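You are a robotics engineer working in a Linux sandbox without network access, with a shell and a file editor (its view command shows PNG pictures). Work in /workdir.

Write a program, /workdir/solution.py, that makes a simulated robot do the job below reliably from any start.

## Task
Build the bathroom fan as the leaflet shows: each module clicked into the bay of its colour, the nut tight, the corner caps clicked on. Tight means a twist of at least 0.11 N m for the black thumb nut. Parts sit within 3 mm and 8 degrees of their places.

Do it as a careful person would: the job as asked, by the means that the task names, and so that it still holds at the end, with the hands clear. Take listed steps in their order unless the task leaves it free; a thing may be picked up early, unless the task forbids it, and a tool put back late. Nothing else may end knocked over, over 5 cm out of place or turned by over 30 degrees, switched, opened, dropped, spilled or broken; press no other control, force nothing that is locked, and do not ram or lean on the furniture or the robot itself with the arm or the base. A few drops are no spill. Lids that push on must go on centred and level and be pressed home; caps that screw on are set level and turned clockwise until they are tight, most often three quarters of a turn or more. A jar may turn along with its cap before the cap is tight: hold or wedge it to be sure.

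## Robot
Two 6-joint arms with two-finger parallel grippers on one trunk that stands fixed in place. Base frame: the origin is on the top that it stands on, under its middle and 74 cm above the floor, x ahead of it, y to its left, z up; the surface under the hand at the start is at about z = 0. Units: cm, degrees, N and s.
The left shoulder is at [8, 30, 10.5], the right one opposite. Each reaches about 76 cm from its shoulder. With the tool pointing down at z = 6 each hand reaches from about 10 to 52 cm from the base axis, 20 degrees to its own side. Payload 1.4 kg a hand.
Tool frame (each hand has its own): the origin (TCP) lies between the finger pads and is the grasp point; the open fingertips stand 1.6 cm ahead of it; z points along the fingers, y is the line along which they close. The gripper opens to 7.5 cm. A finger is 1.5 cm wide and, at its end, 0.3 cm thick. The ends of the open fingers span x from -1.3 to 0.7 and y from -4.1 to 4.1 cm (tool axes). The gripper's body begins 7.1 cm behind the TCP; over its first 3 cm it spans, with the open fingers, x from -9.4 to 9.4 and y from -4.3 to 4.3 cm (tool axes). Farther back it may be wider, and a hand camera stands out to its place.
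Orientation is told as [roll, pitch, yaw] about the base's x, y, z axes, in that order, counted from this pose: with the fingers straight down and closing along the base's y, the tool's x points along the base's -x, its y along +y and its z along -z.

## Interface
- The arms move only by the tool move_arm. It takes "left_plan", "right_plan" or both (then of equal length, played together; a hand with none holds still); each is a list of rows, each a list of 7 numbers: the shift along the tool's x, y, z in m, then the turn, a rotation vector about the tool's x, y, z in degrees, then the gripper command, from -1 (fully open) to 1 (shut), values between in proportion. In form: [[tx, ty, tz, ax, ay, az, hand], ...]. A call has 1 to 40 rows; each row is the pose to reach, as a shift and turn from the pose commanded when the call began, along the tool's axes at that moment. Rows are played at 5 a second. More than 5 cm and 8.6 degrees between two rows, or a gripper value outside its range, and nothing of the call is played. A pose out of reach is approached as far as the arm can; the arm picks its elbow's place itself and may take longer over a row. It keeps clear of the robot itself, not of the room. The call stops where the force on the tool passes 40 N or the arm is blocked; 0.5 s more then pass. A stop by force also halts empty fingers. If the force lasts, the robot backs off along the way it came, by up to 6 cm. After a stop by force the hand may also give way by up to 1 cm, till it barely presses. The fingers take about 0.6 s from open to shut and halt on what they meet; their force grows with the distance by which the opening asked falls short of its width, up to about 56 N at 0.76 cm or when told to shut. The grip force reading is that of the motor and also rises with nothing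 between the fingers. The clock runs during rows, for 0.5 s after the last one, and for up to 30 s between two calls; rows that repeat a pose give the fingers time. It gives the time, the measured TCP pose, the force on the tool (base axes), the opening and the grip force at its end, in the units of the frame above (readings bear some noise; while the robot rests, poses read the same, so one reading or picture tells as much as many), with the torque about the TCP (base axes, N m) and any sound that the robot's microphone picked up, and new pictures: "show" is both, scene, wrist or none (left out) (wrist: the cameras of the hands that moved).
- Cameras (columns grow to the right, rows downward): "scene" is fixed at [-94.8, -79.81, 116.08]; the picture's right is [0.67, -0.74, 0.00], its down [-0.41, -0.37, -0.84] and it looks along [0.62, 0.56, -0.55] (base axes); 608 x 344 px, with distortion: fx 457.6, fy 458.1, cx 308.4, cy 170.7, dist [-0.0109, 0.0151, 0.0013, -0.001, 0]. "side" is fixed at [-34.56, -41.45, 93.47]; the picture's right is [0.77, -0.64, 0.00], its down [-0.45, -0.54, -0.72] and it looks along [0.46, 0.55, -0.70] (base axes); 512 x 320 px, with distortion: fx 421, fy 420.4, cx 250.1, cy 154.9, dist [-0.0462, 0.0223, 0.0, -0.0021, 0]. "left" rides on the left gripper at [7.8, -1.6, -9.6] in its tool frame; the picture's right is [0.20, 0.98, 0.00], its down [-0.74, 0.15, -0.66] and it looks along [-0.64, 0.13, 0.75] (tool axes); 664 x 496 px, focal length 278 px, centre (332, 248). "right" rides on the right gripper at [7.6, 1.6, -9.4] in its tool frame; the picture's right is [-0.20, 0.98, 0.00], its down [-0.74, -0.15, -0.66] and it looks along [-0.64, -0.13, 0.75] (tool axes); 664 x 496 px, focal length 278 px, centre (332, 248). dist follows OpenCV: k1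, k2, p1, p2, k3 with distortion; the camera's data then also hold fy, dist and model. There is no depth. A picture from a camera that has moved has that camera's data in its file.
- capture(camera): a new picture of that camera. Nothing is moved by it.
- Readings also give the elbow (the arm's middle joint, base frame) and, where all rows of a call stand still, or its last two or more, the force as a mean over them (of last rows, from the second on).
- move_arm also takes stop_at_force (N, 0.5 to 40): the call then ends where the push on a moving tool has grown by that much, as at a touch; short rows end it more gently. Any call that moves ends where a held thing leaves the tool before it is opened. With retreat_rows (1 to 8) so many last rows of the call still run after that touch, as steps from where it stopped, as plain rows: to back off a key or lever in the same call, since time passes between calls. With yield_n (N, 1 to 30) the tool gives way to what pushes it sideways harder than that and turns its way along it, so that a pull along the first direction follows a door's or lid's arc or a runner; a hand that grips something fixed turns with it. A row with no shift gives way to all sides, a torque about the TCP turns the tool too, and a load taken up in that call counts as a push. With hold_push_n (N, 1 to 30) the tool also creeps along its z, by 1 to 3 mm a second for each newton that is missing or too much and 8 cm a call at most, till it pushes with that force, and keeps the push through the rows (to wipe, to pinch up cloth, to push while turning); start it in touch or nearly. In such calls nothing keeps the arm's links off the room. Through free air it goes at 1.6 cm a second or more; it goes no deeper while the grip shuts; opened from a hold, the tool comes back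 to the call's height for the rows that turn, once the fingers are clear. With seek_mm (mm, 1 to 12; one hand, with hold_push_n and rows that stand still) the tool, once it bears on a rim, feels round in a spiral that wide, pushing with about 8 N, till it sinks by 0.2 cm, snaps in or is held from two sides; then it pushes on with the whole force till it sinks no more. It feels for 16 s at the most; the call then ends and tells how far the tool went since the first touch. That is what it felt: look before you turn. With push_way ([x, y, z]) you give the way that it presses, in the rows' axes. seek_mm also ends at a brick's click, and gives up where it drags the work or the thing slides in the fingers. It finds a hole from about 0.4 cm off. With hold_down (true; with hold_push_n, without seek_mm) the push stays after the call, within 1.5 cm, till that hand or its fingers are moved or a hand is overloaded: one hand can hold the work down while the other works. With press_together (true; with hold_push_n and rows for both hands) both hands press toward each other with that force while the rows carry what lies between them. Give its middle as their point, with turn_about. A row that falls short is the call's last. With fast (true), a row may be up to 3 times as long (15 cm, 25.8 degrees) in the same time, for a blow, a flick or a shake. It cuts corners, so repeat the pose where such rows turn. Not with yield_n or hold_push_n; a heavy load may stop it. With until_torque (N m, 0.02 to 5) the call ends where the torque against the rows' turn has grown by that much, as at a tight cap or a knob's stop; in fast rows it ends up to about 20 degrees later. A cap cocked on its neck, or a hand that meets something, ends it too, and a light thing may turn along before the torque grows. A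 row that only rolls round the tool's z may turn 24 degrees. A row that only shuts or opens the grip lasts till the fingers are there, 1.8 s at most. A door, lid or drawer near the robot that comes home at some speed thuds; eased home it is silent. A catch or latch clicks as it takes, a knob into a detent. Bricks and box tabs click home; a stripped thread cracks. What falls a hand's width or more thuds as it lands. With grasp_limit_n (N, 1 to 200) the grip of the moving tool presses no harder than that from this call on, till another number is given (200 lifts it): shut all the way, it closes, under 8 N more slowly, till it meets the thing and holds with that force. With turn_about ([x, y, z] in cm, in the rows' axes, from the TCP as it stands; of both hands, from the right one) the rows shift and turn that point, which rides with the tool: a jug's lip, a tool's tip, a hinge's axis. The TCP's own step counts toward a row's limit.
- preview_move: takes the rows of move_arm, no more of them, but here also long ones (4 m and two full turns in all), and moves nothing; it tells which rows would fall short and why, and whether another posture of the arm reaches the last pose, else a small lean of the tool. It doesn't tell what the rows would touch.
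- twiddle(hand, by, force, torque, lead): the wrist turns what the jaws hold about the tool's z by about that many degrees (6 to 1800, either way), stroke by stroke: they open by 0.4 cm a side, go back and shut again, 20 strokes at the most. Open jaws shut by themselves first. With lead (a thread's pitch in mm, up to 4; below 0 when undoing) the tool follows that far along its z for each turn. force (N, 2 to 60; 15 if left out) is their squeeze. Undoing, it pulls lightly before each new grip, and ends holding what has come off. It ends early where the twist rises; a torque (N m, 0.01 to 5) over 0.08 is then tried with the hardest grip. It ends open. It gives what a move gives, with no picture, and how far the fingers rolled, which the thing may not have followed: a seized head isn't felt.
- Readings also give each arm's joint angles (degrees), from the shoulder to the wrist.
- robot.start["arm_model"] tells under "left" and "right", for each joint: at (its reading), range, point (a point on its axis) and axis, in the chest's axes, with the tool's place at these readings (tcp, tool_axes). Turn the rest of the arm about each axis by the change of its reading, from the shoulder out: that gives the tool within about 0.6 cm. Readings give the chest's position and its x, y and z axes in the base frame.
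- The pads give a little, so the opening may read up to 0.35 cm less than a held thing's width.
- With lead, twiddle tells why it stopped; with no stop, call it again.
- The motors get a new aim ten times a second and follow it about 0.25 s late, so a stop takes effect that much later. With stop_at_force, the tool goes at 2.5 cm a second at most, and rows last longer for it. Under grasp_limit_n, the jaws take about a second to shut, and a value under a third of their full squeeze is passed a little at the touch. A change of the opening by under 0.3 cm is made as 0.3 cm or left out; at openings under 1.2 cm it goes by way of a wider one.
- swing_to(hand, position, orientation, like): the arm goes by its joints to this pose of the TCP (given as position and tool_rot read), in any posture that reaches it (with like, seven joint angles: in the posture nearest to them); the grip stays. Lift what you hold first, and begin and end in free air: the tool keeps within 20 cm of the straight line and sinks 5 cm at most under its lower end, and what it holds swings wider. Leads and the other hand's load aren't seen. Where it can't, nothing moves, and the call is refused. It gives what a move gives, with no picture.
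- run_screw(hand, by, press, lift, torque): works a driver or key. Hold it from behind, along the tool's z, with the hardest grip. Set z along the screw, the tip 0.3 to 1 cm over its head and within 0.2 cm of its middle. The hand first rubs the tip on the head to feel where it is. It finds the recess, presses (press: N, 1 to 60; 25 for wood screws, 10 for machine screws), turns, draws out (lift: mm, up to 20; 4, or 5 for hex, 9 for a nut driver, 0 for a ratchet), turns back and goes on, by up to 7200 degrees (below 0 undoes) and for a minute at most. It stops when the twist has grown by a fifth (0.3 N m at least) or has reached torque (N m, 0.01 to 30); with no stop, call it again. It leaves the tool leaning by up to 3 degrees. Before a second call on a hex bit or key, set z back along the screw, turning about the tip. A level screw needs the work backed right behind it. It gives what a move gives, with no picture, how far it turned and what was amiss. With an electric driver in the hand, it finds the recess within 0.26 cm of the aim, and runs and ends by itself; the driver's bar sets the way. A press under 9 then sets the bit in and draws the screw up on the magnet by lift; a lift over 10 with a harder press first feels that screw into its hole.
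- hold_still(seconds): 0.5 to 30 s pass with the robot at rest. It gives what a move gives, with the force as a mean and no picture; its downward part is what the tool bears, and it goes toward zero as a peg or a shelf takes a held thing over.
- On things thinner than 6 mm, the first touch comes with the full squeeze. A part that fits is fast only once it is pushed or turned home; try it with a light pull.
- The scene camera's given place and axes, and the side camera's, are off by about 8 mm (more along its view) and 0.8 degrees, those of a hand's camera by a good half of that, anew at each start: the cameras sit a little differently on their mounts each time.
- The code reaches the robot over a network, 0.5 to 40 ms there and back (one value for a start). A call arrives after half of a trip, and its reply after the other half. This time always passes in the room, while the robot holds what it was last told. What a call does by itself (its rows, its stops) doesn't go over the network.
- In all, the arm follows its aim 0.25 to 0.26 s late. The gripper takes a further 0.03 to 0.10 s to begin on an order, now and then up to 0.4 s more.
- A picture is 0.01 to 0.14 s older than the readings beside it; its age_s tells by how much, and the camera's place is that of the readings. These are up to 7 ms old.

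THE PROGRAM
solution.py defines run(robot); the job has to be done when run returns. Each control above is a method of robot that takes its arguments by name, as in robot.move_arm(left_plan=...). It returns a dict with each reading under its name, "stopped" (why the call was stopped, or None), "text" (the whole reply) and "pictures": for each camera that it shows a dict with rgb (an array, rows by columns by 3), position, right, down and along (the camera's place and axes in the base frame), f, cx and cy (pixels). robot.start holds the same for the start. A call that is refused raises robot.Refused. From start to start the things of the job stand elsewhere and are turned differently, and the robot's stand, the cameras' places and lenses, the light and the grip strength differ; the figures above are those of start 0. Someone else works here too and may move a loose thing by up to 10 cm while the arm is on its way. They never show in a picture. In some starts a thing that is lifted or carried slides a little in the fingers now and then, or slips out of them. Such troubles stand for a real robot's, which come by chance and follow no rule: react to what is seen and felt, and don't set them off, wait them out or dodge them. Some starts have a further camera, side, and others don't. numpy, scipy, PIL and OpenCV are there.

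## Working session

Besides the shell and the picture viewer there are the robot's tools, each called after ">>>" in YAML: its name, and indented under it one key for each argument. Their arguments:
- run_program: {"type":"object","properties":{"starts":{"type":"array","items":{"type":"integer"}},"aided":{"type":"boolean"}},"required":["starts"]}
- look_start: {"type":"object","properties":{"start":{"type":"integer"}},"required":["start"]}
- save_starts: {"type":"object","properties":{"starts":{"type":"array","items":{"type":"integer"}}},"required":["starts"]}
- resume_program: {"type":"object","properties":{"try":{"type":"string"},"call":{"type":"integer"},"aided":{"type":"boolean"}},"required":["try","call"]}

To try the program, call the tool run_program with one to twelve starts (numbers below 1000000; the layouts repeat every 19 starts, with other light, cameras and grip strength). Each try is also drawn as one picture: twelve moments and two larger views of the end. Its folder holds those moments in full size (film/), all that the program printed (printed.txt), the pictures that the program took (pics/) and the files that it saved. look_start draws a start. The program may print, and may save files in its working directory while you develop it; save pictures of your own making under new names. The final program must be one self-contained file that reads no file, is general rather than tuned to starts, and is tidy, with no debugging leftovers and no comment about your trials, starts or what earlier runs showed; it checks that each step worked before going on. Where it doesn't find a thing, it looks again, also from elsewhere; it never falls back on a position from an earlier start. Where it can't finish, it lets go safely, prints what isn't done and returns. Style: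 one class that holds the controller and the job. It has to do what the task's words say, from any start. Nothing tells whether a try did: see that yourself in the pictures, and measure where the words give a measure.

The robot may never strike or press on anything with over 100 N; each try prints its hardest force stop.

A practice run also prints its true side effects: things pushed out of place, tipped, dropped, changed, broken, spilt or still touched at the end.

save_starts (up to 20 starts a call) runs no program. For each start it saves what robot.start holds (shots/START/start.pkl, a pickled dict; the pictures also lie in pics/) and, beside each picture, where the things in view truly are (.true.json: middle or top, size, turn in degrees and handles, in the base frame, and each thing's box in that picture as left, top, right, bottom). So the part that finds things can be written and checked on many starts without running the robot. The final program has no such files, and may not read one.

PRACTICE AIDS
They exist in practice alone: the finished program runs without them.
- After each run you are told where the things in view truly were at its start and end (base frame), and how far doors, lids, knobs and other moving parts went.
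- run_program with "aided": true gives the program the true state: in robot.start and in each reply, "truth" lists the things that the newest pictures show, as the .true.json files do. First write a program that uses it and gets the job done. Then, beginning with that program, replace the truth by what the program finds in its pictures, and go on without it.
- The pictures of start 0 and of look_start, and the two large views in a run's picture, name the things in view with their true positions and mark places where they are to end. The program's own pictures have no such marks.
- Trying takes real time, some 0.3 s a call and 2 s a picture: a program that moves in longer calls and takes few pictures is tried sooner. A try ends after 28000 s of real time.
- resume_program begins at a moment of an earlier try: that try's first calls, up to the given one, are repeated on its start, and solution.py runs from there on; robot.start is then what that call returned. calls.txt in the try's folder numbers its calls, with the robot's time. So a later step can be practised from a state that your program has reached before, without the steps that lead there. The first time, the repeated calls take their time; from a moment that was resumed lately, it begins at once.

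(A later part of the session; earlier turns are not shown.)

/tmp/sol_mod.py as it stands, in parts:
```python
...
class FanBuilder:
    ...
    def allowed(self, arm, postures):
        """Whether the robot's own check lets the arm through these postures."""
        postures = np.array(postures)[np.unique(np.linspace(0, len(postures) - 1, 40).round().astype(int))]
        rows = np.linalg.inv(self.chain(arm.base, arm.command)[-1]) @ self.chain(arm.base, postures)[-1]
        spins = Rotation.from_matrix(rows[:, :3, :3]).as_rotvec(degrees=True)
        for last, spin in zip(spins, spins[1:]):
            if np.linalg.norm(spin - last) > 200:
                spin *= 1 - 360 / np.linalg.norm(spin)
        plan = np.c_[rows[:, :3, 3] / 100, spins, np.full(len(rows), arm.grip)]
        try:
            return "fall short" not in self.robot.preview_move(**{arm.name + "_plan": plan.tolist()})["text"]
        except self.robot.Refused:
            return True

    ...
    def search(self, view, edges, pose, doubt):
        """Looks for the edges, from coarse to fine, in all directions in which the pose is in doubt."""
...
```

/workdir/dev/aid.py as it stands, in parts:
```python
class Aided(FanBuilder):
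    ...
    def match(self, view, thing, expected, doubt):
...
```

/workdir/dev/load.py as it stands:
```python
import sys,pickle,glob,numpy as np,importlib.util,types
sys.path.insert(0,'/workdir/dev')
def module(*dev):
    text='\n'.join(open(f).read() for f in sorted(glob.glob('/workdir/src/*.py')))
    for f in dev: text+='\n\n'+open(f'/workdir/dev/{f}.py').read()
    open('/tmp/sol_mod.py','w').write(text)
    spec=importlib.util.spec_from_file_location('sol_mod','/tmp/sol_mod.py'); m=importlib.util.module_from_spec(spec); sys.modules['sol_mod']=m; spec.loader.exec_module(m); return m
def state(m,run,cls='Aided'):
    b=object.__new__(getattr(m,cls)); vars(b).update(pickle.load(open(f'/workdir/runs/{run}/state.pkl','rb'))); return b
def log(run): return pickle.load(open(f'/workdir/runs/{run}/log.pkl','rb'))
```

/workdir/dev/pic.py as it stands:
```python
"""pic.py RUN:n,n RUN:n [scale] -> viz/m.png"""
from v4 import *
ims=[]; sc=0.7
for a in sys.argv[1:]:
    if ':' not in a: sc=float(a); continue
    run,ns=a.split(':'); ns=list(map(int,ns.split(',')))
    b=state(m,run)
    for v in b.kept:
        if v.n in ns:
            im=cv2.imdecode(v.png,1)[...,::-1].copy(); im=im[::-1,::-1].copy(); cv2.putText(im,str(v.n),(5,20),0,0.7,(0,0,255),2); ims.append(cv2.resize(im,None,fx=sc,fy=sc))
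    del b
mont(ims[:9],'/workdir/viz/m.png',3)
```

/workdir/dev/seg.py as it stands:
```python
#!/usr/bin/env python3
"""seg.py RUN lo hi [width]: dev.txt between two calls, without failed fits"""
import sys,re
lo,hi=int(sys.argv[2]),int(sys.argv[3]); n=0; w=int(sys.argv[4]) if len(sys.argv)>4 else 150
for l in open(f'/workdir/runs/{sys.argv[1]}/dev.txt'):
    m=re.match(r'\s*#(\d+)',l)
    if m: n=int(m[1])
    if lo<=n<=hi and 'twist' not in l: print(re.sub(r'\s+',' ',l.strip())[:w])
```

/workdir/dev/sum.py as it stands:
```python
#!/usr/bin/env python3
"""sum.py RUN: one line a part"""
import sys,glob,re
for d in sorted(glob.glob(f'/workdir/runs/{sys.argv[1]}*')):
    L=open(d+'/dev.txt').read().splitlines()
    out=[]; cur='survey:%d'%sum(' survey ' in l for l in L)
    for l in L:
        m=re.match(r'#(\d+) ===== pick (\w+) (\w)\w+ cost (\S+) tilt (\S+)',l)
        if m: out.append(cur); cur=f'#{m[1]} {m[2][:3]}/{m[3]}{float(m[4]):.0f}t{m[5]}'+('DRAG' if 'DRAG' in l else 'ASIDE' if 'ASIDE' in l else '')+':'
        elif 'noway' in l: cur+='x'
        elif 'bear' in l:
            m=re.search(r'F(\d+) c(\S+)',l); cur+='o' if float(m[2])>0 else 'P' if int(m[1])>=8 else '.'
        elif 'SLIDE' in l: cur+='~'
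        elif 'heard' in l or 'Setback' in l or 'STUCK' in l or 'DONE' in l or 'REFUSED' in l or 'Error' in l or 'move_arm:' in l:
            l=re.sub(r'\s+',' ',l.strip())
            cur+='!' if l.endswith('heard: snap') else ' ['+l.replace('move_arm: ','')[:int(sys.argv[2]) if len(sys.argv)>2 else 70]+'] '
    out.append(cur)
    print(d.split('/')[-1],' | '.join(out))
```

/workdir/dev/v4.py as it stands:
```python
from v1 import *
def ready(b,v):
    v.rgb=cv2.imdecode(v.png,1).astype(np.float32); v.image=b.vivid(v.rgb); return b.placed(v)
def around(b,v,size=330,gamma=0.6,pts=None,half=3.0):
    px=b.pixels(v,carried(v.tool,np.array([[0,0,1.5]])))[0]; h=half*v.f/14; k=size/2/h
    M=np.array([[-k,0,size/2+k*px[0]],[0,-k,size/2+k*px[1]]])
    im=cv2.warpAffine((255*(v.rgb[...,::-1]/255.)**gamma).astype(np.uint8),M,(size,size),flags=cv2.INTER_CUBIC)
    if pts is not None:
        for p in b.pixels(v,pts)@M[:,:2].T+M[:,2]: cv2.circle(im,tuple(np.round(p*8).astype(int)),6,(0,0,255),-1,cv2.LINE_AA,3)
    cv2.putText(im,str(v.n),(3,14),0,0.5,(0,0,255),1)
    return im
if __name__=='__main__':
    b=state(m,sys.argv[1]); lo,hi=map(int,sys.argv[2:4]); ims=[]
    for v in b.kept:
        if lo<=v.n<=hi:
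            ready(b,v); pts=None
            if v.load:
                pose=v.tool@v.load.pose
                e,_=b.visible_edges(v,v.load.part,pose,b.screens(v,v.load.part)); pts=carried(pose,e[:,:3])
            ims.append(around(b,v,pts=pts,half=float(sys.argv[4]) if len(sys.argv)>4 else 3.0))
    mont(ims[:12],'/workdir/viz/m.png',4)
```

>>> run_program:
  starts: [6,7,8,10,11,15,17]
  aided: true

```text
start 6: the program ran to its end; ended at 1153 s after 600 calls; force stops 0; side effects: none; picture: runs/033_start6/film.png
truly, at the start (base frame, cm): fan motor middle [47.3, 57.0, 3.6], turned 3.0 degrees; grey impeller middle [13.0, 69.6, 1.2], turned 15.0 degrees; fan grille middle [31.4, 45.9, 1.9], turned -108.0 degrees; green timer module middle [27.2, 4.3, 0.9], turned 170.0 degrees; orange terminal block middle [40.2, -2.4, 0.9], turned -52.0 degrees; black capacitor middle [18.6, 2.9, 0.9], turned 69.0 degrees; blue damp sensor middle [28.9, -10.1, 0.9], turned -138.0 degrees; black thumb nut middle [23.0, 8.9, 0.7], turned -37.0 degrees; grey corner cap middle [33.5, 4.6, 0.7], turned 16.0 degrees; grey corner cap middle [40.1, 12.6, 0.7], turned -71.0 degrees; grey corner cap middle [33.3, -3.7, 0.7], turned -104.0 degrees; grey corner cap middle [13.8, 7.8, 0.7], turned -6.0 degrees; fan carton middle [52.0, -27.0, 8.5], turned -99.0 degrees; fan housing middle [26.5, 25.0, 5.9], turned -90.0 degrees; leaflet middle [57.2, 15.4, 13.3], turned -90.0 degrees
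truly, at the end (base frame, cm): grey impeller middle [26.5, 25.0, 6.7], turned -111.0 degrees; fan grille middle [26.5, 24.9, 9.5], turned 180.0 degrees; green timer module middle [32.7, 25.0, 8.3], turned 89.0 degrees; black capacitor middle [26.5, 31.1, 8.3], turned 90.0 degrees; grey corner cap middle [33.1, 18.4, 10.5], turned 47.0 degrees; grey corner cap middle [19.9, 18.4, 10.5], turned 19.0 degrees; grey corner cap middle [33.1, 31.6, 10.5], turned 85.0 degrees; fan carton middle [52.0, -27.0, 8.5], turned -99.0 degrees; fan housing middle [26.5, 25.0, 5.9], turned -90.0 degrees
DONE t=1153

start 7: the program ran to its end; ended at 1242 s after 617 calls; force stops 0; side effects: none; picture: runs/033_start7/film.png
truly, at the start (base frame, cm): fan motor middle [35.2, 63.9, 3.6], turned -55.0 degrees; grey impeller middle [14.5, 46.1, 1.2], turned -47.0 degrees; fan grille middle [36.1, 49.4, 1.9], turned -84.0 degrees; green timer module middle [37.9, 1.4, 0.9], turned 71.0 degrees; orange terminal block middle [43.2, 32.0, 0.9], turned -102.0 degrees; black capacitor middle [20.8, 4.0, 0.9], turned -171.0 degrees; blue damp sensor middle [24.0, 10.1, 0.9], turned -104.0 degrees; black thumb nut middle [28.4, 3.2, 0.7], turned 28.0 degrees; grey corner cap middle [38.7, -4.2, 0.7], turned 158.0 degrees; grey corner cap middle [34.7, 37.5, 0.7], turned 168.0 degrees; grey corner cap middle [34.0, -1.2, 0.7], turned 93.0 degrees; grey corner cap middle [25.2, -5.8, 0.7], turned 129.0 degrees; fan carton middle [52.0, -27.0, 8.5], turned -99.0 degrees; fan housing middle [26.5, 25.0, 5.9], turned -90.0 degrees; leaflet middle [57.3, 36.7, 13.3], turned -87.0 degrees
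truly, at the end (base frame, cm): fan motor middle [26.6, 24.9, 5.4], turned -92.0 degrees; grey impeller middle [26.6, 25.0, 6.7], turned -117.0 degrees; fan grille middle [26.6, 24.9, 9.5], turned 180.0 degrees; green timer module middle [32.7, 25.0, 8.3], turned 90.0 degrees; black capacitor middle [26.6, 31.1, 8.3], turned -90.0 degrees; grey corner cap middle [33.2, 18.4, 10.5], turned 128.0 degrees; grey corner cap middle [20.0, 31.6, 10.5], turned 78.0 degrees; grey corner cap middle [33.2, 31.6, 10.5], turned -173.0 degrees; grey corner cap middle [20.0, 18.4, 10.5], turned 159.0 degrees; fan carton middle [52.0, -27.0, 8.5], turned -99.0 degrees; fan housing middle [26.6, 25.0, 5.9], turned -90.0 degrees
DONE t=1242

start 8: the program ran to its end; ended at 1141 s after 597 calls; force stops 0; side effects: none; picture: runs/033_start8/film.png
truly, at the start (base frame, cm): fan motor middle [15.5, 53.2, 3.6], turned 58.0 degrees; grey impeller middle [22.5, 66.1, 1.2], turned -78.0 degrees; fan grille middle [33.5, 46.5, 1.9], turned -90.0 degrees; green timer module middle [42.2, 30.1, 0.9], turned 152.0 degrees; orange terminal block middle [42.7, 16.1, 0.9], turned -64.0 degrees; black capacitor middle [25.3, 8.0, 0.9], turned 14.0 degrees; blue damp sensor middle [35.0, 9.6, 0.9], turned 173.0 degrees; black thumb nut middle [42.0, 10.0, 0.7], turned -92.0 degrees; grey corner cap middle [40.8, -1.5, 0.7], turned -143.0 degrees; grey corner cap middle [45.2, -1.3, 0.7], turned 90.0 degrees; grey corner cap middle [2.4, 13.4, 0.7], turned -78.0 degrees; grey corner cap middle [28.0, -4.1, 0.7], turned 32.0 degrees; fan carton middle [52.0, -27.0, 8.5], turned -99.0 degrees; fan housing middle [26.5, 25.0, 5.9], turned -90.0 degrees; leaflet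 middle [56.5, 24.6, 13.3], turned -92.0 degrees
truly, at the end (base frame, cm): grey impeller middle [26.6, 25.1, 6.7], turned -179.0 degrees; fan grille middle [26.6, 25.0, 9.5], turned 180.0 degrees; green timer module middle [32.7, 25.0, 8.3], turned 90.0 degrees; grey corner cap middle [19.9, 18.4, 10.5], turned -145.0 degrees; grey corner cap middle [33.1, 18.4, 10.5], turned 149.0 degrees; grey corner cap middle [33.1, 31.6, 10.5], turned 12.0 degrees; fan carton middle [52.0, -27.0, 8.5], turned -99.0 degrees; fan housing middle [26.5, 25.0, 5.9], turned -90.0 degrees
DONE t=1141

start 10: the program ran to its end; ended at 1278 s after 647 calls; force stops 0; side effects: none; picture: runs/033_start10/film.png
truly, at the start (base frame, cm): fan motor middle [40.5, 26.4, 3.6], turned 70.0 degrees; grey impeller middle [12.8, 59.6, 1.2], turned 46.0 degrees; fan grille middle [32.7, 46.1, 1.9], turned -119.0 degrees; green timer module middle [39.3, 16.7, 0.9], turned 51.0 degrees; orange terminal block middle [38.3, -0.9, 0.9], turned 36.0 degrees; black capacitor middle [29.2, 9.8, 0.9], turned -111.0 degrees; blue damp sensor middle [20.2, 5.6, 0.9], turned -122.0 degrees; black thumb nut middle [35.7, 11.6, 0.7], turned -165.0 degrees; grey corner cap middle [11.0, 4.5, 0.7], turned 154.0 degrees; grey corner cap middle [19.9, -14.5, 0.7], turned 101.0 degrees; grey corner cap middle [43.5, -10.2, 0.7], turned 68.0 degrees; grey corner cap middle [48.1, 6.0, 0.7], turned 162.0 degrees; fan carton middle [52.0, -27.0, 8.5], turned -99.0 degrees; fan housing middle [26.5, 25.0, 5.9], turned -90.0 degrees; leaflet middle [62.0, 34.1, 13.3], turned -88.0 degrees
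truly, at the end (base frame, cm): fan motor middle [26.5, 25.0, 5.4], turned 87.0 degrees; grey impeller middle [26.4, 25.1, 6.7], turned -41.0 degrees; fan grille middle [26.5, 25.0, 9.5], turned 180.0 degrees; green timer module middle [32.6, 25.0, 8.3], turned -90.0 degrees; orange terminal block middle [20.3, 25.0, 8.3], turned -89.0 degrees; black capacitor middle [26.5, 31.2, 8.3], turned -90.0 degrees; grey corner cap middle [33.1, 18.4, 10.5], turned -146.0 degrees; grey corner cap middle [33.1, 31.6, 10.5], turned 169.0 degrees; grey corner cap middle [19.9, 18.4, 10.5], turned 128.0 degrees; fan carton middle [52.0, -27.0, 8.5], turned -99.0 degrees; fan housing middle [26.5, 25.0, 5.9], turned -90.0 degrees
DONE t=1278

start 11: the program ran to its end; ended at 1379 s after 647 calls; force stops 0; side effects: none; picture: runs/033_start11/film.png
truly, at the start (base frame, cm): fan motor middle [44.3, 19.3, 3.6], turned 59.0 degrees; grey impeller middle [51.2, 16.6, 1.2], turned -158.0 degrees; fan grille middle [58.8, -4.8, 1.9], turned -170.0 degrees; green timer module middle [37.4, 16.4, 0.9], turned -43.0 degrees; orange terminal block middle [8.0, -2.8, 0.9], turned -108.0 degrees; black capacitor middle [30.8, -10.1, 0.9], turned 7.0 degrees; blue damp sensor middle [1.9, 9.3, 0.9], turned 100.0 degrees; black thumb nut middle [23.6, 21.2, 0.7], turned 52.0 degrees; grey corner cap middle [41.4, -11.0, 0.7], turned 165.0 degrees; grey corner cap middle [16.9, -17.2, 0.7], turned 131.0 degrees; grey corner cap middle [25.5, -13.1, 0.7], turned 65.0 degrees; grey corner cap middle [15.8, 19.8, 0.7], turned 139.0 degrees; fan housing middle [35.0, 3.5, 5.9], turned -180.0 degrees
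truly, at the end (base frame, cm): fan motor middle [34.9, 3.6, 5.4], turned -2.0 degrees; grey impeller middle [35.1, 3.5, 6.7], turned 178.0 degrees; fan grille middle [34.9, 3.6, 9.5], turned -180.0 degrees; green timer module middle [34.9, -2.6, 8.3], turned -1.0 degrees; black capacitor middle [41.1, 3.6, 8.3], turned -1.0 degrees; blue damp sensor middle [28.8, 3.6, 8.3], turned 1.0 degrees; grey corner cap middle [28.3, 10.2, 10.5], turned 14.0 degrees; grey corner cap middle [41.5, -3.0, 10.5], turned 160.0 degrees; grey corner cap middle [41.5, 10.2, 10.5], turned 96.0 degrees; grey corner cap middle [28.3, -3.0, 10.5], turned -71.0 degrees; fan housing middle [34.9, 3.6, 5.9], turned -180.0 degrees
DONE t=1379

start 15: the program ran to its end; ended at 1318 s after 657 calls; force stops 0; side effects: none; picture: runs/033_start15/film.png
truly, at the start (base frame, cm): fan motor middle [16.0, 47.2, 3.6], turned 169.0 degrees; grey impeller middle [24.6, 67.5, 1.2], turned 178.0 degrees; fan grille middle [33.9, 47.7, 1.9], turned -64.0 degrees; green timer module middle [29.6, -4.4, 0.9], turned -41.0 degrees; orange terminal block middle [45.1, -6.4, 0.9], turned -93.0 degrees; black capacitor middle [9.4, 18.0, 0.9], turned -149.0 degrees; blue damp sensor middle [32.7, 10.5, 0.9], turned -165.0 degrees; black thumb nut middle [22.9, -2.2, 0.7], turned -72.0 degrees; grey corner cap middle [15.9, 24.5, 0.7], turned 177.0 degrees; grey corner cap middle [31.5, 6.4, 0.7], turned -10.0 degrees; grey corner cap middle [24.2, 11.1, 0.7], turned 27.0 degrees; grey corner cap middle [22.6, 1.9, 0.7], turned -155.0 degrees; fan carton middle [52.0, -26.9, 8.5], turned -99.0 degrees; fan housing middle [26.5, 25.0, 5.9], turned -90.0 degrees; leaflet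 middle [58.8, 23.3, 13.3], turned -93.0 degrees
truly, at the end (base frame, cm): fan motor middle [26.5, 24.9, 5.4], turned 88.0 degrees; grey impeller middle [26.6, 24.8, 6.7], turned 84.0 degrees; fan grille middle [26.6, 24.9, 9.5], turned 180.0 degrees; green timer module middle [32.7, 25.0, 8.3], turned -89.0 degrees; blue damp sensor middle [26.5, 18.8, 8.3], turned -90.0 degrees; grey corner cap middle [19.9, 18.4, 10.5], turned -123.0 degrees; grey corner cap middle [33.1, 18.4, 10.5], turned 79.0 degrees; grey corner cap middle [33.2, 31.6, 10.5], turned -98.0 degrees; fan carton middle [52.0, -26.9, 8.5], turned -99.0 degrees; fan housing middle [26.5, 25.0, 5.9], turned -90.0 degrees
DONE t=1318

start 17: the program ran to its end; ended at 1040 s after 542 calls; force stops 0; side effects: none; picture: runs/033_start17/film.png
truly, at the start (base frame, cm): fan motor middle [13.7, 46.5, 3.6], turned -21.0 degrees; grey impeller middle [20.7, 66.9, 1.2], turned 53.0 degrees; fan grille middle [27.0, 48.5, 1.9], turned -89.0 degrees; green timer module middle [19.7, -12.7, 0.9], turned -13.0 degrees; orange terminal block middle [15.5, 4.8, 0.9], turned 5.0 degrees; black capacitor middle [11.6, 23.3, 0.9], turned 16.0 degrees; blue damp sensor middle [41.7, 24.6, 0.9], turned 9.0 degrees; black thumb nut middle [25.1, -12.7, 0.7], turned 14.0 degrees; grey corner cap middle [31.2, -10.6, 0.7], turned -51.0 degrees; grey corner cap middle [41.6, 34.5, 0.7], turned -1.0 degrees; grey corner cap middle [42.2, 20.5, 0.7], turned -157.0 degrees; grey corner cap middle [24.7, 5.5, 0.7], turned -63.0 degrees; fan carton middle [52.0, -27.0, 8.5], turned -99.0 degrees; fan housing middle [26.5, 25.0, 5.9], turned -90.0 degrees; leaflet middle [58.8,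 29.6, 13.3], turned -100.0 degrees
truly, at the end (base frame, cm): fan motor middle [26.5, 25.0, 5.4], turned -93.0 degrees; grey impeller middle [26.4, 25.0, 6.7], turned -39.0 degrees; fan grille middle [27.0, 48.5, 1.9], turned -89.0 degrees; green timer module middle [19.7, -12.7, 0.9], turned -13.0 degrees; orange terminal block middle [15.5, 4.8, 0.9], turned 5.0 degrees; black capacitor middle [11.6, 23.3, 0.9], turned 16.0 degrees; blue damp sensor middle [26.5, 18.8, 8.3], turned -90.0 degrees; black thumb nut middle [26.5, 25.0, 8.6], turned 137.0 degrees; grey corner cap middle [31.2, -10.6, 0.7], turned -51.0 degrees; grey corner cap middle [41.6, 34.5, 0.7], turned -1.0 degrees; grey corner cap middle [42.2, 20.5, 0.7], turned -157.0 degrees; grey corner cap middle [24.7, 5.5, 0.7], turned -63.0 degrees; fan carton middle [52.0, -27.0, 8.5], turned -99.0 degrees; fan housing middle [26.5, 25.0, 5.9], turned -90.0 degrees
STUCK no arm can get the black part to its place
```

```bash
cd /workdir; python3 dev/sum.py 033 60 | cut -c1-900; python3 dev/seg.py 033_start17 470 600 | grep -v "housing q" | cut -c1-130 | tail -22; grep -h FOUND runs/033*/dev.txt | awk '{gsub(/[\[\]]/," "); if ($5*$5+$6*$6>1) print}'
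```

```text
033_start10 survey:23 | #62 mot/l3t10:.o.P | #85 imp/l2t0:~....P | #106 nut/l0t0:~.~.P | #433 blu/l0t0:..o.PP!P | #455 bla/l0t0:...P!P | #478 ora/l2t0:...P!P | #502 gre/l2t0:...PP!P | #526 gri/l0t0:..P | #544 cap/l5t5:.o.!P | #566 cap/l6t20:.o.!P | #586 cap/l3t0:...!P | #607 cap/l3t0: [Setback: the cap part isn't where it was]  | #621 cap/l3t0:.o.!P [DONE t=1278] 
033_start11 survey:26 [#1 swing_to: heard: thud] xxxxxxxxxxxxxxxxxxxxxxxxx | #76 mot/l2t10:~.o.P | #96 imp/l2t5:...P | #115 nut/l1t5:..P | #440 blu/l2t0:..ooPP!P | #463 bla/l7t10:.~~..P!P | #488 ora/l7t25:..o.PP!P | #512 gre/l7t35:..oo.oPP!P | #540 gri/l7t40:.oP | #559 cap/l4t10:.!P | #577 cap/l6t15:.o!P | #599 cap/l4t5:...!P | #623 cap/l5t20:~..!P [DONE t=1379] 
033_start15 survey:18 | #40 mot/l2t10:.o.P | #61 imp/l0t0:....P | #81 nut/l0t0:..oP | #408 blu/l1t0:..o.PP!P | #431 bla/l11t15:.~.o.P!P | #456 ora/l8t25:..ooPPPP! | #483 gre/l1t0:...P!P | #506 gri/l0t0: [Setback: the fingers didn't get hold of the grille part]  | #519 gri/l1t0:.o.P | #540 cap/l6t0:...!P | #560 cap/l12t22DRAG: [#569 left hand out of reach, approached as far as the arm ca]  [#571 left hand out of reach, approached as far as the arm ca]  [#573 left hand out of reach, approached as far as the arm ca]  [#575 left hand out of reach, approached as far as the arm ca]  | #583 cap/l8t22DRAG: | #602 cap/l3t0:.o.!P | #620 cap/l3t0:..!P | #637 cap/l3t0:..!P [DONE t=1318] 
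033_start17 survey:43 | #106 mot/l2t10:.o.P | #126 imp/l0t0:....P | #145 nut/l1t0:..P | #475 blu/l4t0:...PP!Pxxxxxxxxxxxxxxxxxxxxxxxx [STUCK no arm can get the black part to its place] 
033_start6 survey:14 | #38 mot/l2t10:.o.P | #59 imp/l2t0:....P | #80 nut/l0t0:..P | #405 blu/l1t5:..o.PP!P | #429 bla/l0t0:...P!P | #450 ora/l3t5:...P!P | #472 gre/l1t0:..o.PP!P | #496 gri/l0t0:.o.P | #515 cap/l3t0:.o..!P | #536 cap/l4t5:...!P | #558 cap/l3t0:.o.!P | #578 cap/l3t0:.o.!P [DONE t=1153] 
033_start7 survey:15 | #35 mot/l4t15:~.o.P | #59 imp/l0t0:....P | #79 nut/l0t0: [Setback: the fingers didn't get hold of the nut part]  | #91 nut/l0t0:..oo.oo.oP | #428 blu/l1t0:.~.oPP!P | #449 bla/l0t0:..ooP!P | #471 ora/l6t0:.~.PP!P | #495 gre/l2t0:.~.PP!P | #518 gri/l0t0:.o.P | #540 cap/l4t0:.o.!P | #560 cap/l3t0:.o.!P | #579 cap/l3t0:..!P | #598 cap/l3t0:..!P [DONE t=1242] 
033_start8 survey:17 | #43 mot/l3t10:.o.P | #62 imp/l0t0:....P | #82 nut/l3t0:..P | #407 blu/l2t0:...PP!P | #430 bla/l1t5:...P!P | #451 ora/l6t0:...PP!P | #475 gre/l8t5:..o.PP!P | #500 gri/l0t0:..P | #517 cap/l3t0:...!P | #536 cap/l3t5:...!P | #554 cap/l5t10:...!P | #575 cap/l4t10:..!P [DONE t=1141] 
#516 fingers q 0.95 [ 0.75 0.48 -0.35 0.2 0.35 -0.2 ]
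#516 survey right [73. 30. 53. 82. 4. 62.] cam [26. 1. 26.] miss []
#519 fingers q 0.95 [ 0.76 0.49 -0.36 0.15 0.14 -0.14]
#519 survey right [ 60. 4. 108. 41. 16. -87.] cam [12. 8. 24.] miss []
#521 fingers q 0.90 [ 0.77 0.44 -0.29 0.23 0.04 -0.4 ]
#521 survey right [ 72. -3. 103. 46. -0. -97.] cam [ 6. 9. 27.] miss []
#523 survey right [ 53. 44. 40. 62. 16. -84.] cam [26. 19. 29.] miss []
#525 survey right [ 47. 12. 100. 55. 24. -82.] cam [19. 5. 24.] miss []
#528 survey right [48. 42. 23. 68. 11. 25.] cam [36. -1. 27.] miss []
#528 noway black left cost 12.5 tilt 14 w 0.0 t=1027 [11.38 23.26] -> DRAG [ 1.31 -9.91 0. ]
#531 noway black left cost 14.2 tilt 11 w 0.0 t=1033 [11.38 23.26] -> DRAG [ 1.31 -9.91 0. ]
#532 noway black left cost 14.3 tilt 18 w 0.0 t=1033 [11.38 23.26] -> DRAG [ 1.31 -9.91 0. ]
#533 noway black left cost 14.4 tilt 11 w 0.0 t=1033 [11.38 23.26] -> DRAG [ 1.31 -9.91 0. ]
#534 noway black left cost 14.8 tilt 14 w 0.0 t=1033 [11.38 23.26] -> DRAG [ 1.31 -9.91 0. ]
#535 noway black left cost 15.2 tilt 18 w 0.0 t=1033 [11.38 23.26] -> DRAG [ 1.31 -9.91 0. ]
#536 noway black left cost 15.4 tilt 22 w 0.0 t=1033 [11.38 23.26] -> DRAG [ 1.31 -9.91 0. ]
#537 noway black left cost 15.6 tilt 27 w 0.0 t=1033 [11.38 23.26] -> DRAG [ 1.31 -9.91 0. ]
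#538 noway black left cost 15.7 tilt 22 w 0.0 t=1033 [11.38 23.26] -> DRAG [ 1.31 -9.91 0. ]
#539 noway black left cost 16.2 tilt 10 w 0.0 t=1033 [11.38 23.26] -> DRAG [ 1.31 -9.91 0. ]
#540 noway black left cost 16.2 tilt 27 w 0.0 t=1033 [11.38 23.26] -> DRAG [ 1.31 -9.91 0. ]
#541 noway black left cost 16.2 tilt 31 w 0.0 t=1033 [11.38 23.26] -> DRAG [ 1.31 -9.91 0. ]
STUCK no arm can get the black part to its place
   FOUND cap q0.88 err  -0.96  0.48  z 0.09 
   FOUND cap q0.95 err  -1.95  1.46  z 0.18 
   FOUND cap q0.98 err  0.71 0.96  z -0.04 
   FOUND blue q1.00 err  -1.08  0.94  z 0.07 yaw err -1.2
```

```bash
cd /workdir; python3 dev/seg.py 033_start15 506 519 130| grep -v "housing q" | head -12; python3 dev/seg.py 033_start7 79 120 130| grep -v "housing q\|nut q0.[89]\|nut q1" | head -40; cd dev; python3 pic.py 033_start15:508,510,511,512 033_start7:81,82,83,84,85 0.6
```

```text
#510 grille q0.26 n44 off 0.91 1.56 -0.02 -0.0 -0.1 2.9
#510 grille q0.99 n159 off 0.28 4.98 -0.07 -0.0 0.1 3.0
#506 ===== pick grille left cost 0.3 tilt 0 w 3.9 t=984 [34.72 46.87] -> [26.63 24.98 7.6 ]
#512 grille q0.24 n37 off -0.29 -0.30 -0.04 0.0 -0.2 0.2
#513 grille q0.27 n42 off -0.21 -0.34 -0.06 0.0 -0.1 0.2
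#514 grille q0.28 n44 off -0.17 -0.32 -0.06 -0.0 -0.1 0.2
Setback: the fingers didn't get hold of the grille part
#519 survey left [ 5. 2. 97. 80. 21. -1.] cam [22. 32. 24.] miss ['grille']
#519 grille q0.94 n159 off 0.56 -0.00 0.05 0.3 0.1 26.9
#519 grille q0.94 n159 off 0.56 0.00 0.05 0.3 0.2 -3.1
#519 grille q0.94 n159 off 0.57 0.00 0.05 0.2 0.2 -33.1
FOUND grille q0.94 err [-0.17 0.04] z 0.04 yaw err 0.2
#81 nut q0.19 n11 off -1.53 -0.72 -0.03 -0.0 -0.0 -0.0
#79 ===== pick nut left cost 0.1 tilt 0 w 2.2 t=208 [28.22 3.28] -> [26.52 25.14 8.5 ]
#83 nut q0.02 n1 off 0.41 0.87 0.01 -0.0 0.0 -0.0
Setback: the fingers didn't get hold of the nut part
#89 survey left [-60. -15. 95. 80. -1. 20.] cam [ 8. 16. 28.] miss ['nut']
#91 survey left [-52. 1. 104. 65. 9. 39.] cam [14. 8. 19.] miss ['nut']
#91 ===== pick nut left cost 0.2 tilt 0 w 2.2 t=228 [23.28 -0.06] -> [26.52 25.14 8.5 ]
#100 nut q0.76 n28 off -0.01 0.00 -0.01 0.0 0.0 0.0
#100 nut q0.78 n29 off 0.08 -0.03 -0.12 0.2 0.3 0.0
#102 bear nut h0.15 F2 c0.0 -> Fz 5 at [-0.04 -0.13 0.27] ('true h 0.5', 94.0, 1)
#103 rim correction [ 0.12 -0.02 -0.18]
#104 nut q0.68 n26 off -0.01 0.00 -0.01 -0.0 -0.0 -0.0
#104 nut q0.72 n26 off 0.16 -0.02 -0.23 0.3 0.3 0.0
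#105 nut q0.68 n26 off 0.00 0.00 -0.01 0.0 0.0 -0.0
#105 nut q0.76 n28 off 0.16 -0.01 -0.21 0.4 1.1 -0.0
#106 nut q0.68 n26 off 0.01 -0.00 -0.00 0.0 0.0 0.0
#106 nut q0.76 n28 off 0.15 -0.02 -0.19 0.1 0.2 0.1
#107 bear nut h0.15 F2 c0.0 -> Fz 6 at [ 0.06 -0.13 0.55] ('true h 0.5', 94.0, 1)
#108 bear nut h0.30 F3 c0.2 -> Fz 6 at [ 0.06 -0.09 0.53] ('true h 0.5', 93.0, 1)
#109 bear nut h0.30 F3 c0.5 -> Fz 7 at [ 0.11 -0.05 0.54] ('true h 0.5', 94.0, 0)
#110 nut q0.79 n30 off 0.00 -0.00 -0.01 0.0 0.0 0.0
#111 nut q0.71 n27 off 0.00 -0.00 -0.00 0.0 0.0 0.0
#111 nut q0.75 n27 off 0.16 -0.02 -0.20 0.0 0.1 0.0
#112 bear nut h0.15 F2 c0.0 -> Fz 6 at [ 0.03 -0.12 0.56] ('true h 0.5', 94.0, 1)
#113 bear nut h0.30 F3 c0.2 -> Fz 6 at [ 0.01 -0.09 0.55] ('true h 0.5', 94.0, 1)
#114 bear nut h0.30 F3 c0.5 -> Fz 6 at [ 0.06 -0.06 0.55] ('true h 0.5', 94.0, 1)
#116 nut q0.75 n27 off -0.01 0.00 -0.01 -0.0 -0.0 -0.0
#117 bear nut h0.15 F2 c0.0 -> Fz 7 at [ 0. -0.08 0.51] ('true h 0.5', 94.0, 1)
#118 bear nut h0.30 F3 c0.2 -> Fz 2 at [-0.05 0.12 0.09] ('true h 0.0', 94.0, 1)
#119 bear nut h0.00 F8 c0.0 -> Fz 8 at [-0.05 0.15 0.01] ('true h 0.0', 94.0, 1)
```

View /workdir/viz/m.png

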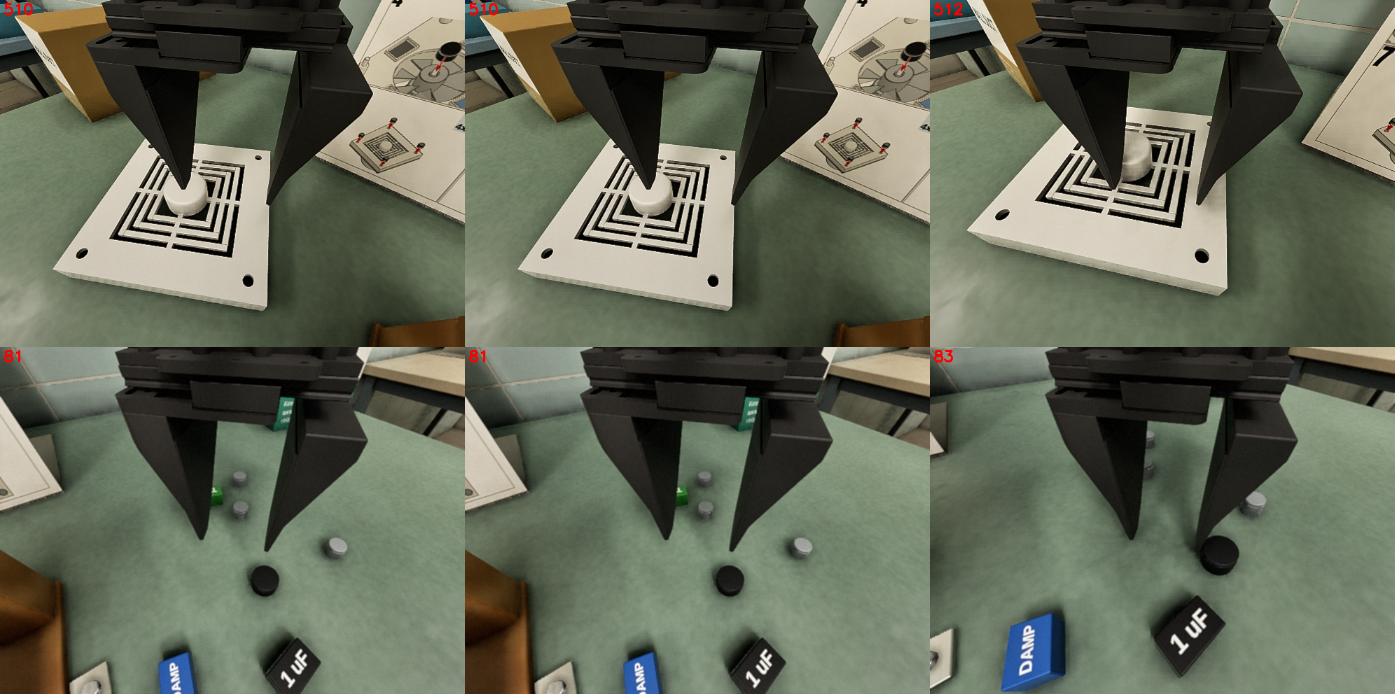

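```bash
cd /workdir; cat > dev/bias.py <<'E'
import sys,glob,re,collections,numpy as np
np.set_printoptions(precision=2,suppress=True,linewidth=200)
S=collections.defaultdict(list)
for pat in sys.argv[1:]:
  for d in sorted(glob.glob(f'/workdir/runs/{pat}*')):
    cur=None
    def flush():
        if cur and len(cur['b'])>1: S[cur['k']].append(cur)
    for l in open(d+'/dev.txt'):
        m=re.match(r'#(\d+) ===== pick (\w+) (\w)\w+ cost (\S+) tilt (\S+)',l)
        if m: flush(); cur=dict(k=m[2],b=[],run=d[-10:],tilt=int(m[5]),rim=0,o=0)
        m=re.search(r'bear \w+ h(\S+) F(\d+) c(\S+) -> Fz (\S+) at \[(.*?)\]',l)
        if m and cur: cur['b'].append([*map(float,m[5].split()),float(m[4])]); cur['o']+=float(m[3])>0
        m=re.search(r'rim correction \[(.*?)\]',l)
        if m: cur['rim']=float(m[1].split()[2]); cur['b']=[]
    flush()
for k,v in S.items():
    first=np.array([c['b'][0] for c in v]); last=np.array([c['b'][-1] for c in v])
    print('%8s n%2d first'%(k,len(v)),first.mean(0),first.std(0),'last',last.mean(0)[:3],last.std(0)[:3],'rim %.2f %.2f'%(np.mean([c['rim'] for c in v]),np.std([c['rim'] for c in v])),'stirs',np.bincount([c['o'] for c in v]))
E
python3 dev/bias.py 032 033
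```

```text
   motor n13 first [ 0.01 -0.01  1.51  2.15] [0.06 0.07 0.26 1.83] last [ 0.01  0.   -0.01] [0.08 0.07 0.05] rim 0.00 0.00 stirs [ 2 11]
impeller n13 first [-0.03  0.04  2.82  0.54] [0.08 0.07 0.1  0.63] last [-0.02  0.07 -0.17] [0.09 0.06 0.06] rim 0.00 0.00 stirs [12  1]
     nut n13 first [ 0.01 -0.01  0.09  2.92] [0.06 0.07 0.19 2.06] last [ 0.02  0.01 -0.05] [0.1  0.08 0.05] rim -0.09 0.08 stirs [11  1  0  0  0  1]
    blue n11 first [-0.01 -0.06  0.33  4.09] [0.05 0.13 0.15 1.88] last [-0.02  0.02  0.1 ] [0.04 0.06 0.03] rim -0.05 0.04 stirs [4 6 1]
   black n10 first [-0.01 -0.03  0.3   4.3 ] [0.06 0.1  0.17 1.42] last [-0.01  0.03  0.14] [0.07 0.09 0.05] rim -0.08 0.06 stirs [5 2 3]
  orange n11 first [ 0.03 -0.04  0.27  3.73] [0.07 0.07 0.14 1.14] last [-0.01 -0.03  0.13] [0.05 0.08 0.07] rim -0.04 0.09 stirs [5 3 3]
   green n 9 first [-0.07  0.02  0.25  3.89] [0.06 0.07 0.16 1.1 ] last [-0.04 -0.01  0.11] [0.03 0.05 0.03] rim -0.07 0.07 stirs [6 2 0 1]
  grille n12 first [0.02 0.01 1.04 2.5 ] [0.08 0.08 0.29 2.25] last [-0.01  0.01 -0.21] [0.08 0.07 0.07] rim 0.00 0.00 stirs [4 7 1]
     cap n44 first [0.01 0.02 0.43 0.7 ] [0.07 0.07 0.18 1.2 ] last [0.01 0.01 0.09] [0.07 0.07 0.07] rim 0.00 0.00 stirs [27 16  1]
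```

```bash
cd /workdir/dev; python3 - <<'E'
from load import *
for run,lo,hi in (('033_start17',500,560),('033_start15',556,584),('033_start11',0,76)):
    L=log(run); print(run)
    for n,(name,kw,r) in enumerate(L):
        if lo<=n<=hi and (name=='preview_move' and 'fall short' in r['text'] or 'out of reach' in (r['text'] if isinstance(r,dict) else r)):
            t=r['text']; 
            if name!='preview_move': t=[l for l in t.splitlines() if 'out of reach' in l][0]
            print(n,name[:4],len(list(kw.values())[0]),t[:230].replace('\n',' '))
E
python3 seg.py 033_start11 0 76 150 | grep -v " q[01]\|FOUND" | cut -c1-140 | awk 'NR<4 || /noway/ && ++k%4==1 || !/noway/' | tail -22
```

```text
033_start17
500 prev 29 left hand would fall short: row 29 (row 29: the arm would meet the robot's body; short by 2.1 cm and 0.0 degrees; no clear posture reaches the last pose from here; it does with the tool turned by [0.0, 15.0, 3.0] degrees about the
501 prev 29 left hand would fall short: row 29 (row 29: the arm would meet the robot's body; short by 1.9 cm and 0.0 degrees; no clear posture reaches the last pose from here; it does with the tool turned by [1.0, 14.0, 4.0] degrees about the
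502 prev 27 left hand would fall short: row 27 (row 27: the arm would meet the robot's body; short by 1.1 cm and 0.0 degrees; no clear posture reaches the last pose from here; it does with the tool turned by [3.0, 14.0, 3.0] degrees about the
503 prev 27 left hand would fall short: row 27 (row 27: the arm would meet the robot's body; short by 1.3 cm and 0.0 degrees; no clear posture reaches the last pose from here; it does with the tool turned by [3.0, 14.0, 4.0] degrees about the
504 prev 26 left hand would fall short: row 26 (row 26: the arm would meet the robot's body; short by 3.4 cm and 0.0 degrees; no clear posture reaches the last pose from here; it does with the tool turned by [0.0, 15.0, 1.0] degrees about the
505 prev 26 left hand would fall short: row 26 (row 26: the arm would meet the robot's body; short by 3.2 cm and 0.0 degrees; no clear posture reaches the last pose from here; it does with the tool turned by [3.0, 15.0, 1.0] degrees about the
506 prev 28 left hand would fall short: row 28 (row 28: the arm would meet the robot's body; short by 1.5 cm and 0.0 degrees; no clear posture reaches the last pose from here; it does with the tool turned by [3.0, 14.0, 5.0] degrees about the
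507 prev 29 left hand would fall short: row 29 (row 29: the arm would meet the robot's body; short by 2.4 cm and 0.0 degrees; no clear posture reaches the last pose from here; it does with the tool turned by [3.0, 13.0, 6.0] degrees about the
508 prev 30 left hand would fall short: row 30 (row 30: the arm would meet the robot's body; short by 1.3 cm and 0.0 degrees; no clear posture reaches the last pose from here; it does with the tool turned by [1.0, 14.0, 5.0] degrees about the
509 prev 30 left hand would fall short: row 30 (row 30: the arm would meet the robot's body; short by 0.8 cm and 0.0 degrees; no clear posture reaches the last pose from here; it does with the tool turned by [4.0, 13.0, 7.0] degrees about the
510 prev 32 left hand would fall short: row 32 (row 32: the arm would meet the robot's body; short by 3.0 cm and 0.0 degrees; no clear posture reaches the last pose from here; it does with the tool turned by [3.0, 14.0, 4.0] degrees about the
511 prev 29 left hand would fall short: row 29 (row 29: the arm would meet the robot's body; short by 1.1 cm and 0.0 degrees; no clear posture reaches the last pose from here; it does with the tool turned by [1.0, 14.0, 6.0] degrees about the
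531 prev 38 left hand would fall short: row 38 (row 38: the arm would meet the robot's body; short by 2.2 cm and 0.0 degrees; no clear posture reaches the last pose from here; it does with the tool turned by [0.0, 15.0, 3.0] degrees about the
532 prev 37 left hand would fall short: row 37 (row 37: the arm would meet the robot's body; short by 2.8 cm and 0.0 degrees; no clear posture reaches the last pose from here; it does with the tool turned by [0.0, 15.0, 1.0] degrees about the
533 prev 39 left hand would fall short: row 39 (row 39: the arm would meet the robot's body; short by 1.9 cm and 0.0 degrees; no clear posture reaches the last pose from here; it does with the tool turned by [1.0, 14.0, 4.0] degrees about the
534 prev 39 left hand would fall short: row 39 (row 39: the arm would meet the robot's body; short by 2.4 cm and 0.0 degrees; no clear posture reaches the last pose from here; it does with the tool turned by [3.0, 15.0, 1.0] degrees about the
535 prev 39 left hand would fall short: row 39 (row 39: the arm would meet the robot's body; short by 0.9 cm and 0.0 degrees; no clear posture reaches the last pose from here; it does with the tool turned by [3.0, 14.0, 3.0] degrees about the
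536 prev 39 left hand would fall short: row 39 (row 39: the arm would meet the robot's body; short by 1.1 cm and 0.0 degrees; no clear posture reaches the last pose from here; it does with the tool turned by [3.0, 14.0, 4.0] degrees about the
537 prev 40 left hand would fall short: row 40 (row 40: the arm would meet the robot's body; short by 1.5 cm and 0.0 degrees; no clear posture reaches the last pose from here; it does with the tool turned by [3.0, 14.0, 5.0] degrees about the
538 prev 40 left hand would fall short: row 40 (row 40: the arm would meet the robot's body; short by 1.6 cm and 0.0 degrees; no clear posture reaches the last pose from here; it does with the tool turned by [4.0, 13.0, 6.0] degrees about the
539 prev 40 left hand would fall short: row 40 (row 40: the arm would meet the robot's body; short by 1.6 cm and 0.0 degrees; no clear posture reaches the last pose from here; it does with the tool turned by [1.0, 14.0, 5.0] degrees about the
540 prev 37 left hand would fall short: row 37 (row 37: the arm would meet the robot's body; short by 3.3 cm and 0.0 degrees; no clear posture reaches the last pose from here; it does with the tool turned by [0.0, 15.0, 0.0] degrees about the
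541 prev 40 left hand would fall short: row 40 (row 40: the arm would meet the robot's body; short by 1.1 cm and 0.0 degrees; no clear posture reaches the last pose from here; it does with the tool turned by [1.0, 14.0, 6.0] degrees about the
542 prev 40 left hand would fall short: row 40 (row 40: the arm would meet the robot's body; short by 0.4 cm and 0.0 degrees; no clear posture reaches the last pose from here; it does with the tool turned by [1.0, 13.0, 7.0] degrees about the
033_start15
569 move 5 left hand out of reach, approached as far as the arm can: row 3 (row 3: the arm would meet the robot's body; short by 0.6 cm and 0.0 degrees)
571 move 12 left hand out of reach, approached as far as the arm can: row 6 (row 6: the arm would meet the robot's body; short by 0.6 cm and 1.0 degrees)
573 move 15 left hand out of reach, approached as far as the arm can: row 7 (row 7: the arm would meet the robot's body; short by 0.5 cm and 1.0 degrees)
575 move 16 left hand out of reach, approached as far as the arm can: row 7 (row 7: the arm would meet the robot's body; short by 0.4 cm and 0.0 degrees)
033_start11
#46 survey left [-52. -11. 122. 58. -20. -21.] cam [15. 21. 16.] miss ['motor', 'blue']
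#48 survey left [-24. -4. 114. 43. 4. -30.] cam [28. 27. 16.] miss ['motor', 'blue']
#51 survey left [-137. -22. 106. 68. -15. -63.] cam [-1. 13. 24.] miss ['blue']
#53 survey left [-137. 18. 63. 66. 12. 5.] cam [-16. 11. 25.] miss ['blue']
#55 survey right [ 71. 28. 81. 76. 17. -22.] cam [ 7. -1. 20.] miss ['blue']
#55 noway motor left cost 2.0 tilt 10 w 4.1 t=152 [44.34 19.5 ] -> [34.84 3.72 1.8 ]
#58 noway motor left cost 2.4 tilt 10 w 4.1 t=158 [44.34 19.5 ] -> [34.84 3.72 1.8 ]
#58 noway motor left cost 10.0 tilt 0 w 4.1 t=158 [44.34 19.5 ] -> ASIDE
#58 noway motor left cost 10.3 tilt 0 w 4.1 t=158 [44.34 19.5 ] -> ASIDE
#59 noway motor left cost 0.3 tilt 0 w 0.0 t=172 [44.34 19.5 ] -> DRAG [-3.97 -0.52 0. ]
#59 noway motor left cost 0.5 tilt 5 w 0.0 t=172 [44.34 19.5 ] -> DRAG [-3.97 -0.52 0. ]
#59 noway motor left cost 0.8 tilt 0 w 0.0 t=172 [44.34 19.5 ] -> DRAG [-3.97 -0.52 0. ]
#65 fingers q 0.99 [ 0.01 -0.61 -0.32 -0.24 -0.17 0.35]
#65 survey right [ 67. -10. 120. 36. -22. 105.] cam [30. -8. 28.] miss []
#68 fingers q 1.00 [ 0.01 -0.63 -0.31 -0.24 -0.15 0.25]
#68 survey right [ 43. 47. 32. 74. 18. -33.] cam [30. 5. 24.] miss []
#70 fingers q 0.97 [ 0.02 -0.64 -0.32 -0.27 -0.16 0.17]
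#70 survey right [ 16. -20. 106. 71. 6. -40.] cam [ 17. -17. 27.] miss []
#72 survey right [ 13. -5. 107. 60. 22. -48.] cam [ 24. -14. 26.] miss []
#74 survey right [ 76. 16. 59. 78. -23. -48.] cam [ 8. 3. 29.] miss []
#76 survey right [ 28. 46. 42. 76. 24. -85.] cam [42. 5. 27.] miss []
#76 ===== pick motor left cost 2.0 tilt 10 w 4.1 t=217 [44.34 19.5 ] -> [35.06 3.61 1.8 ]
```

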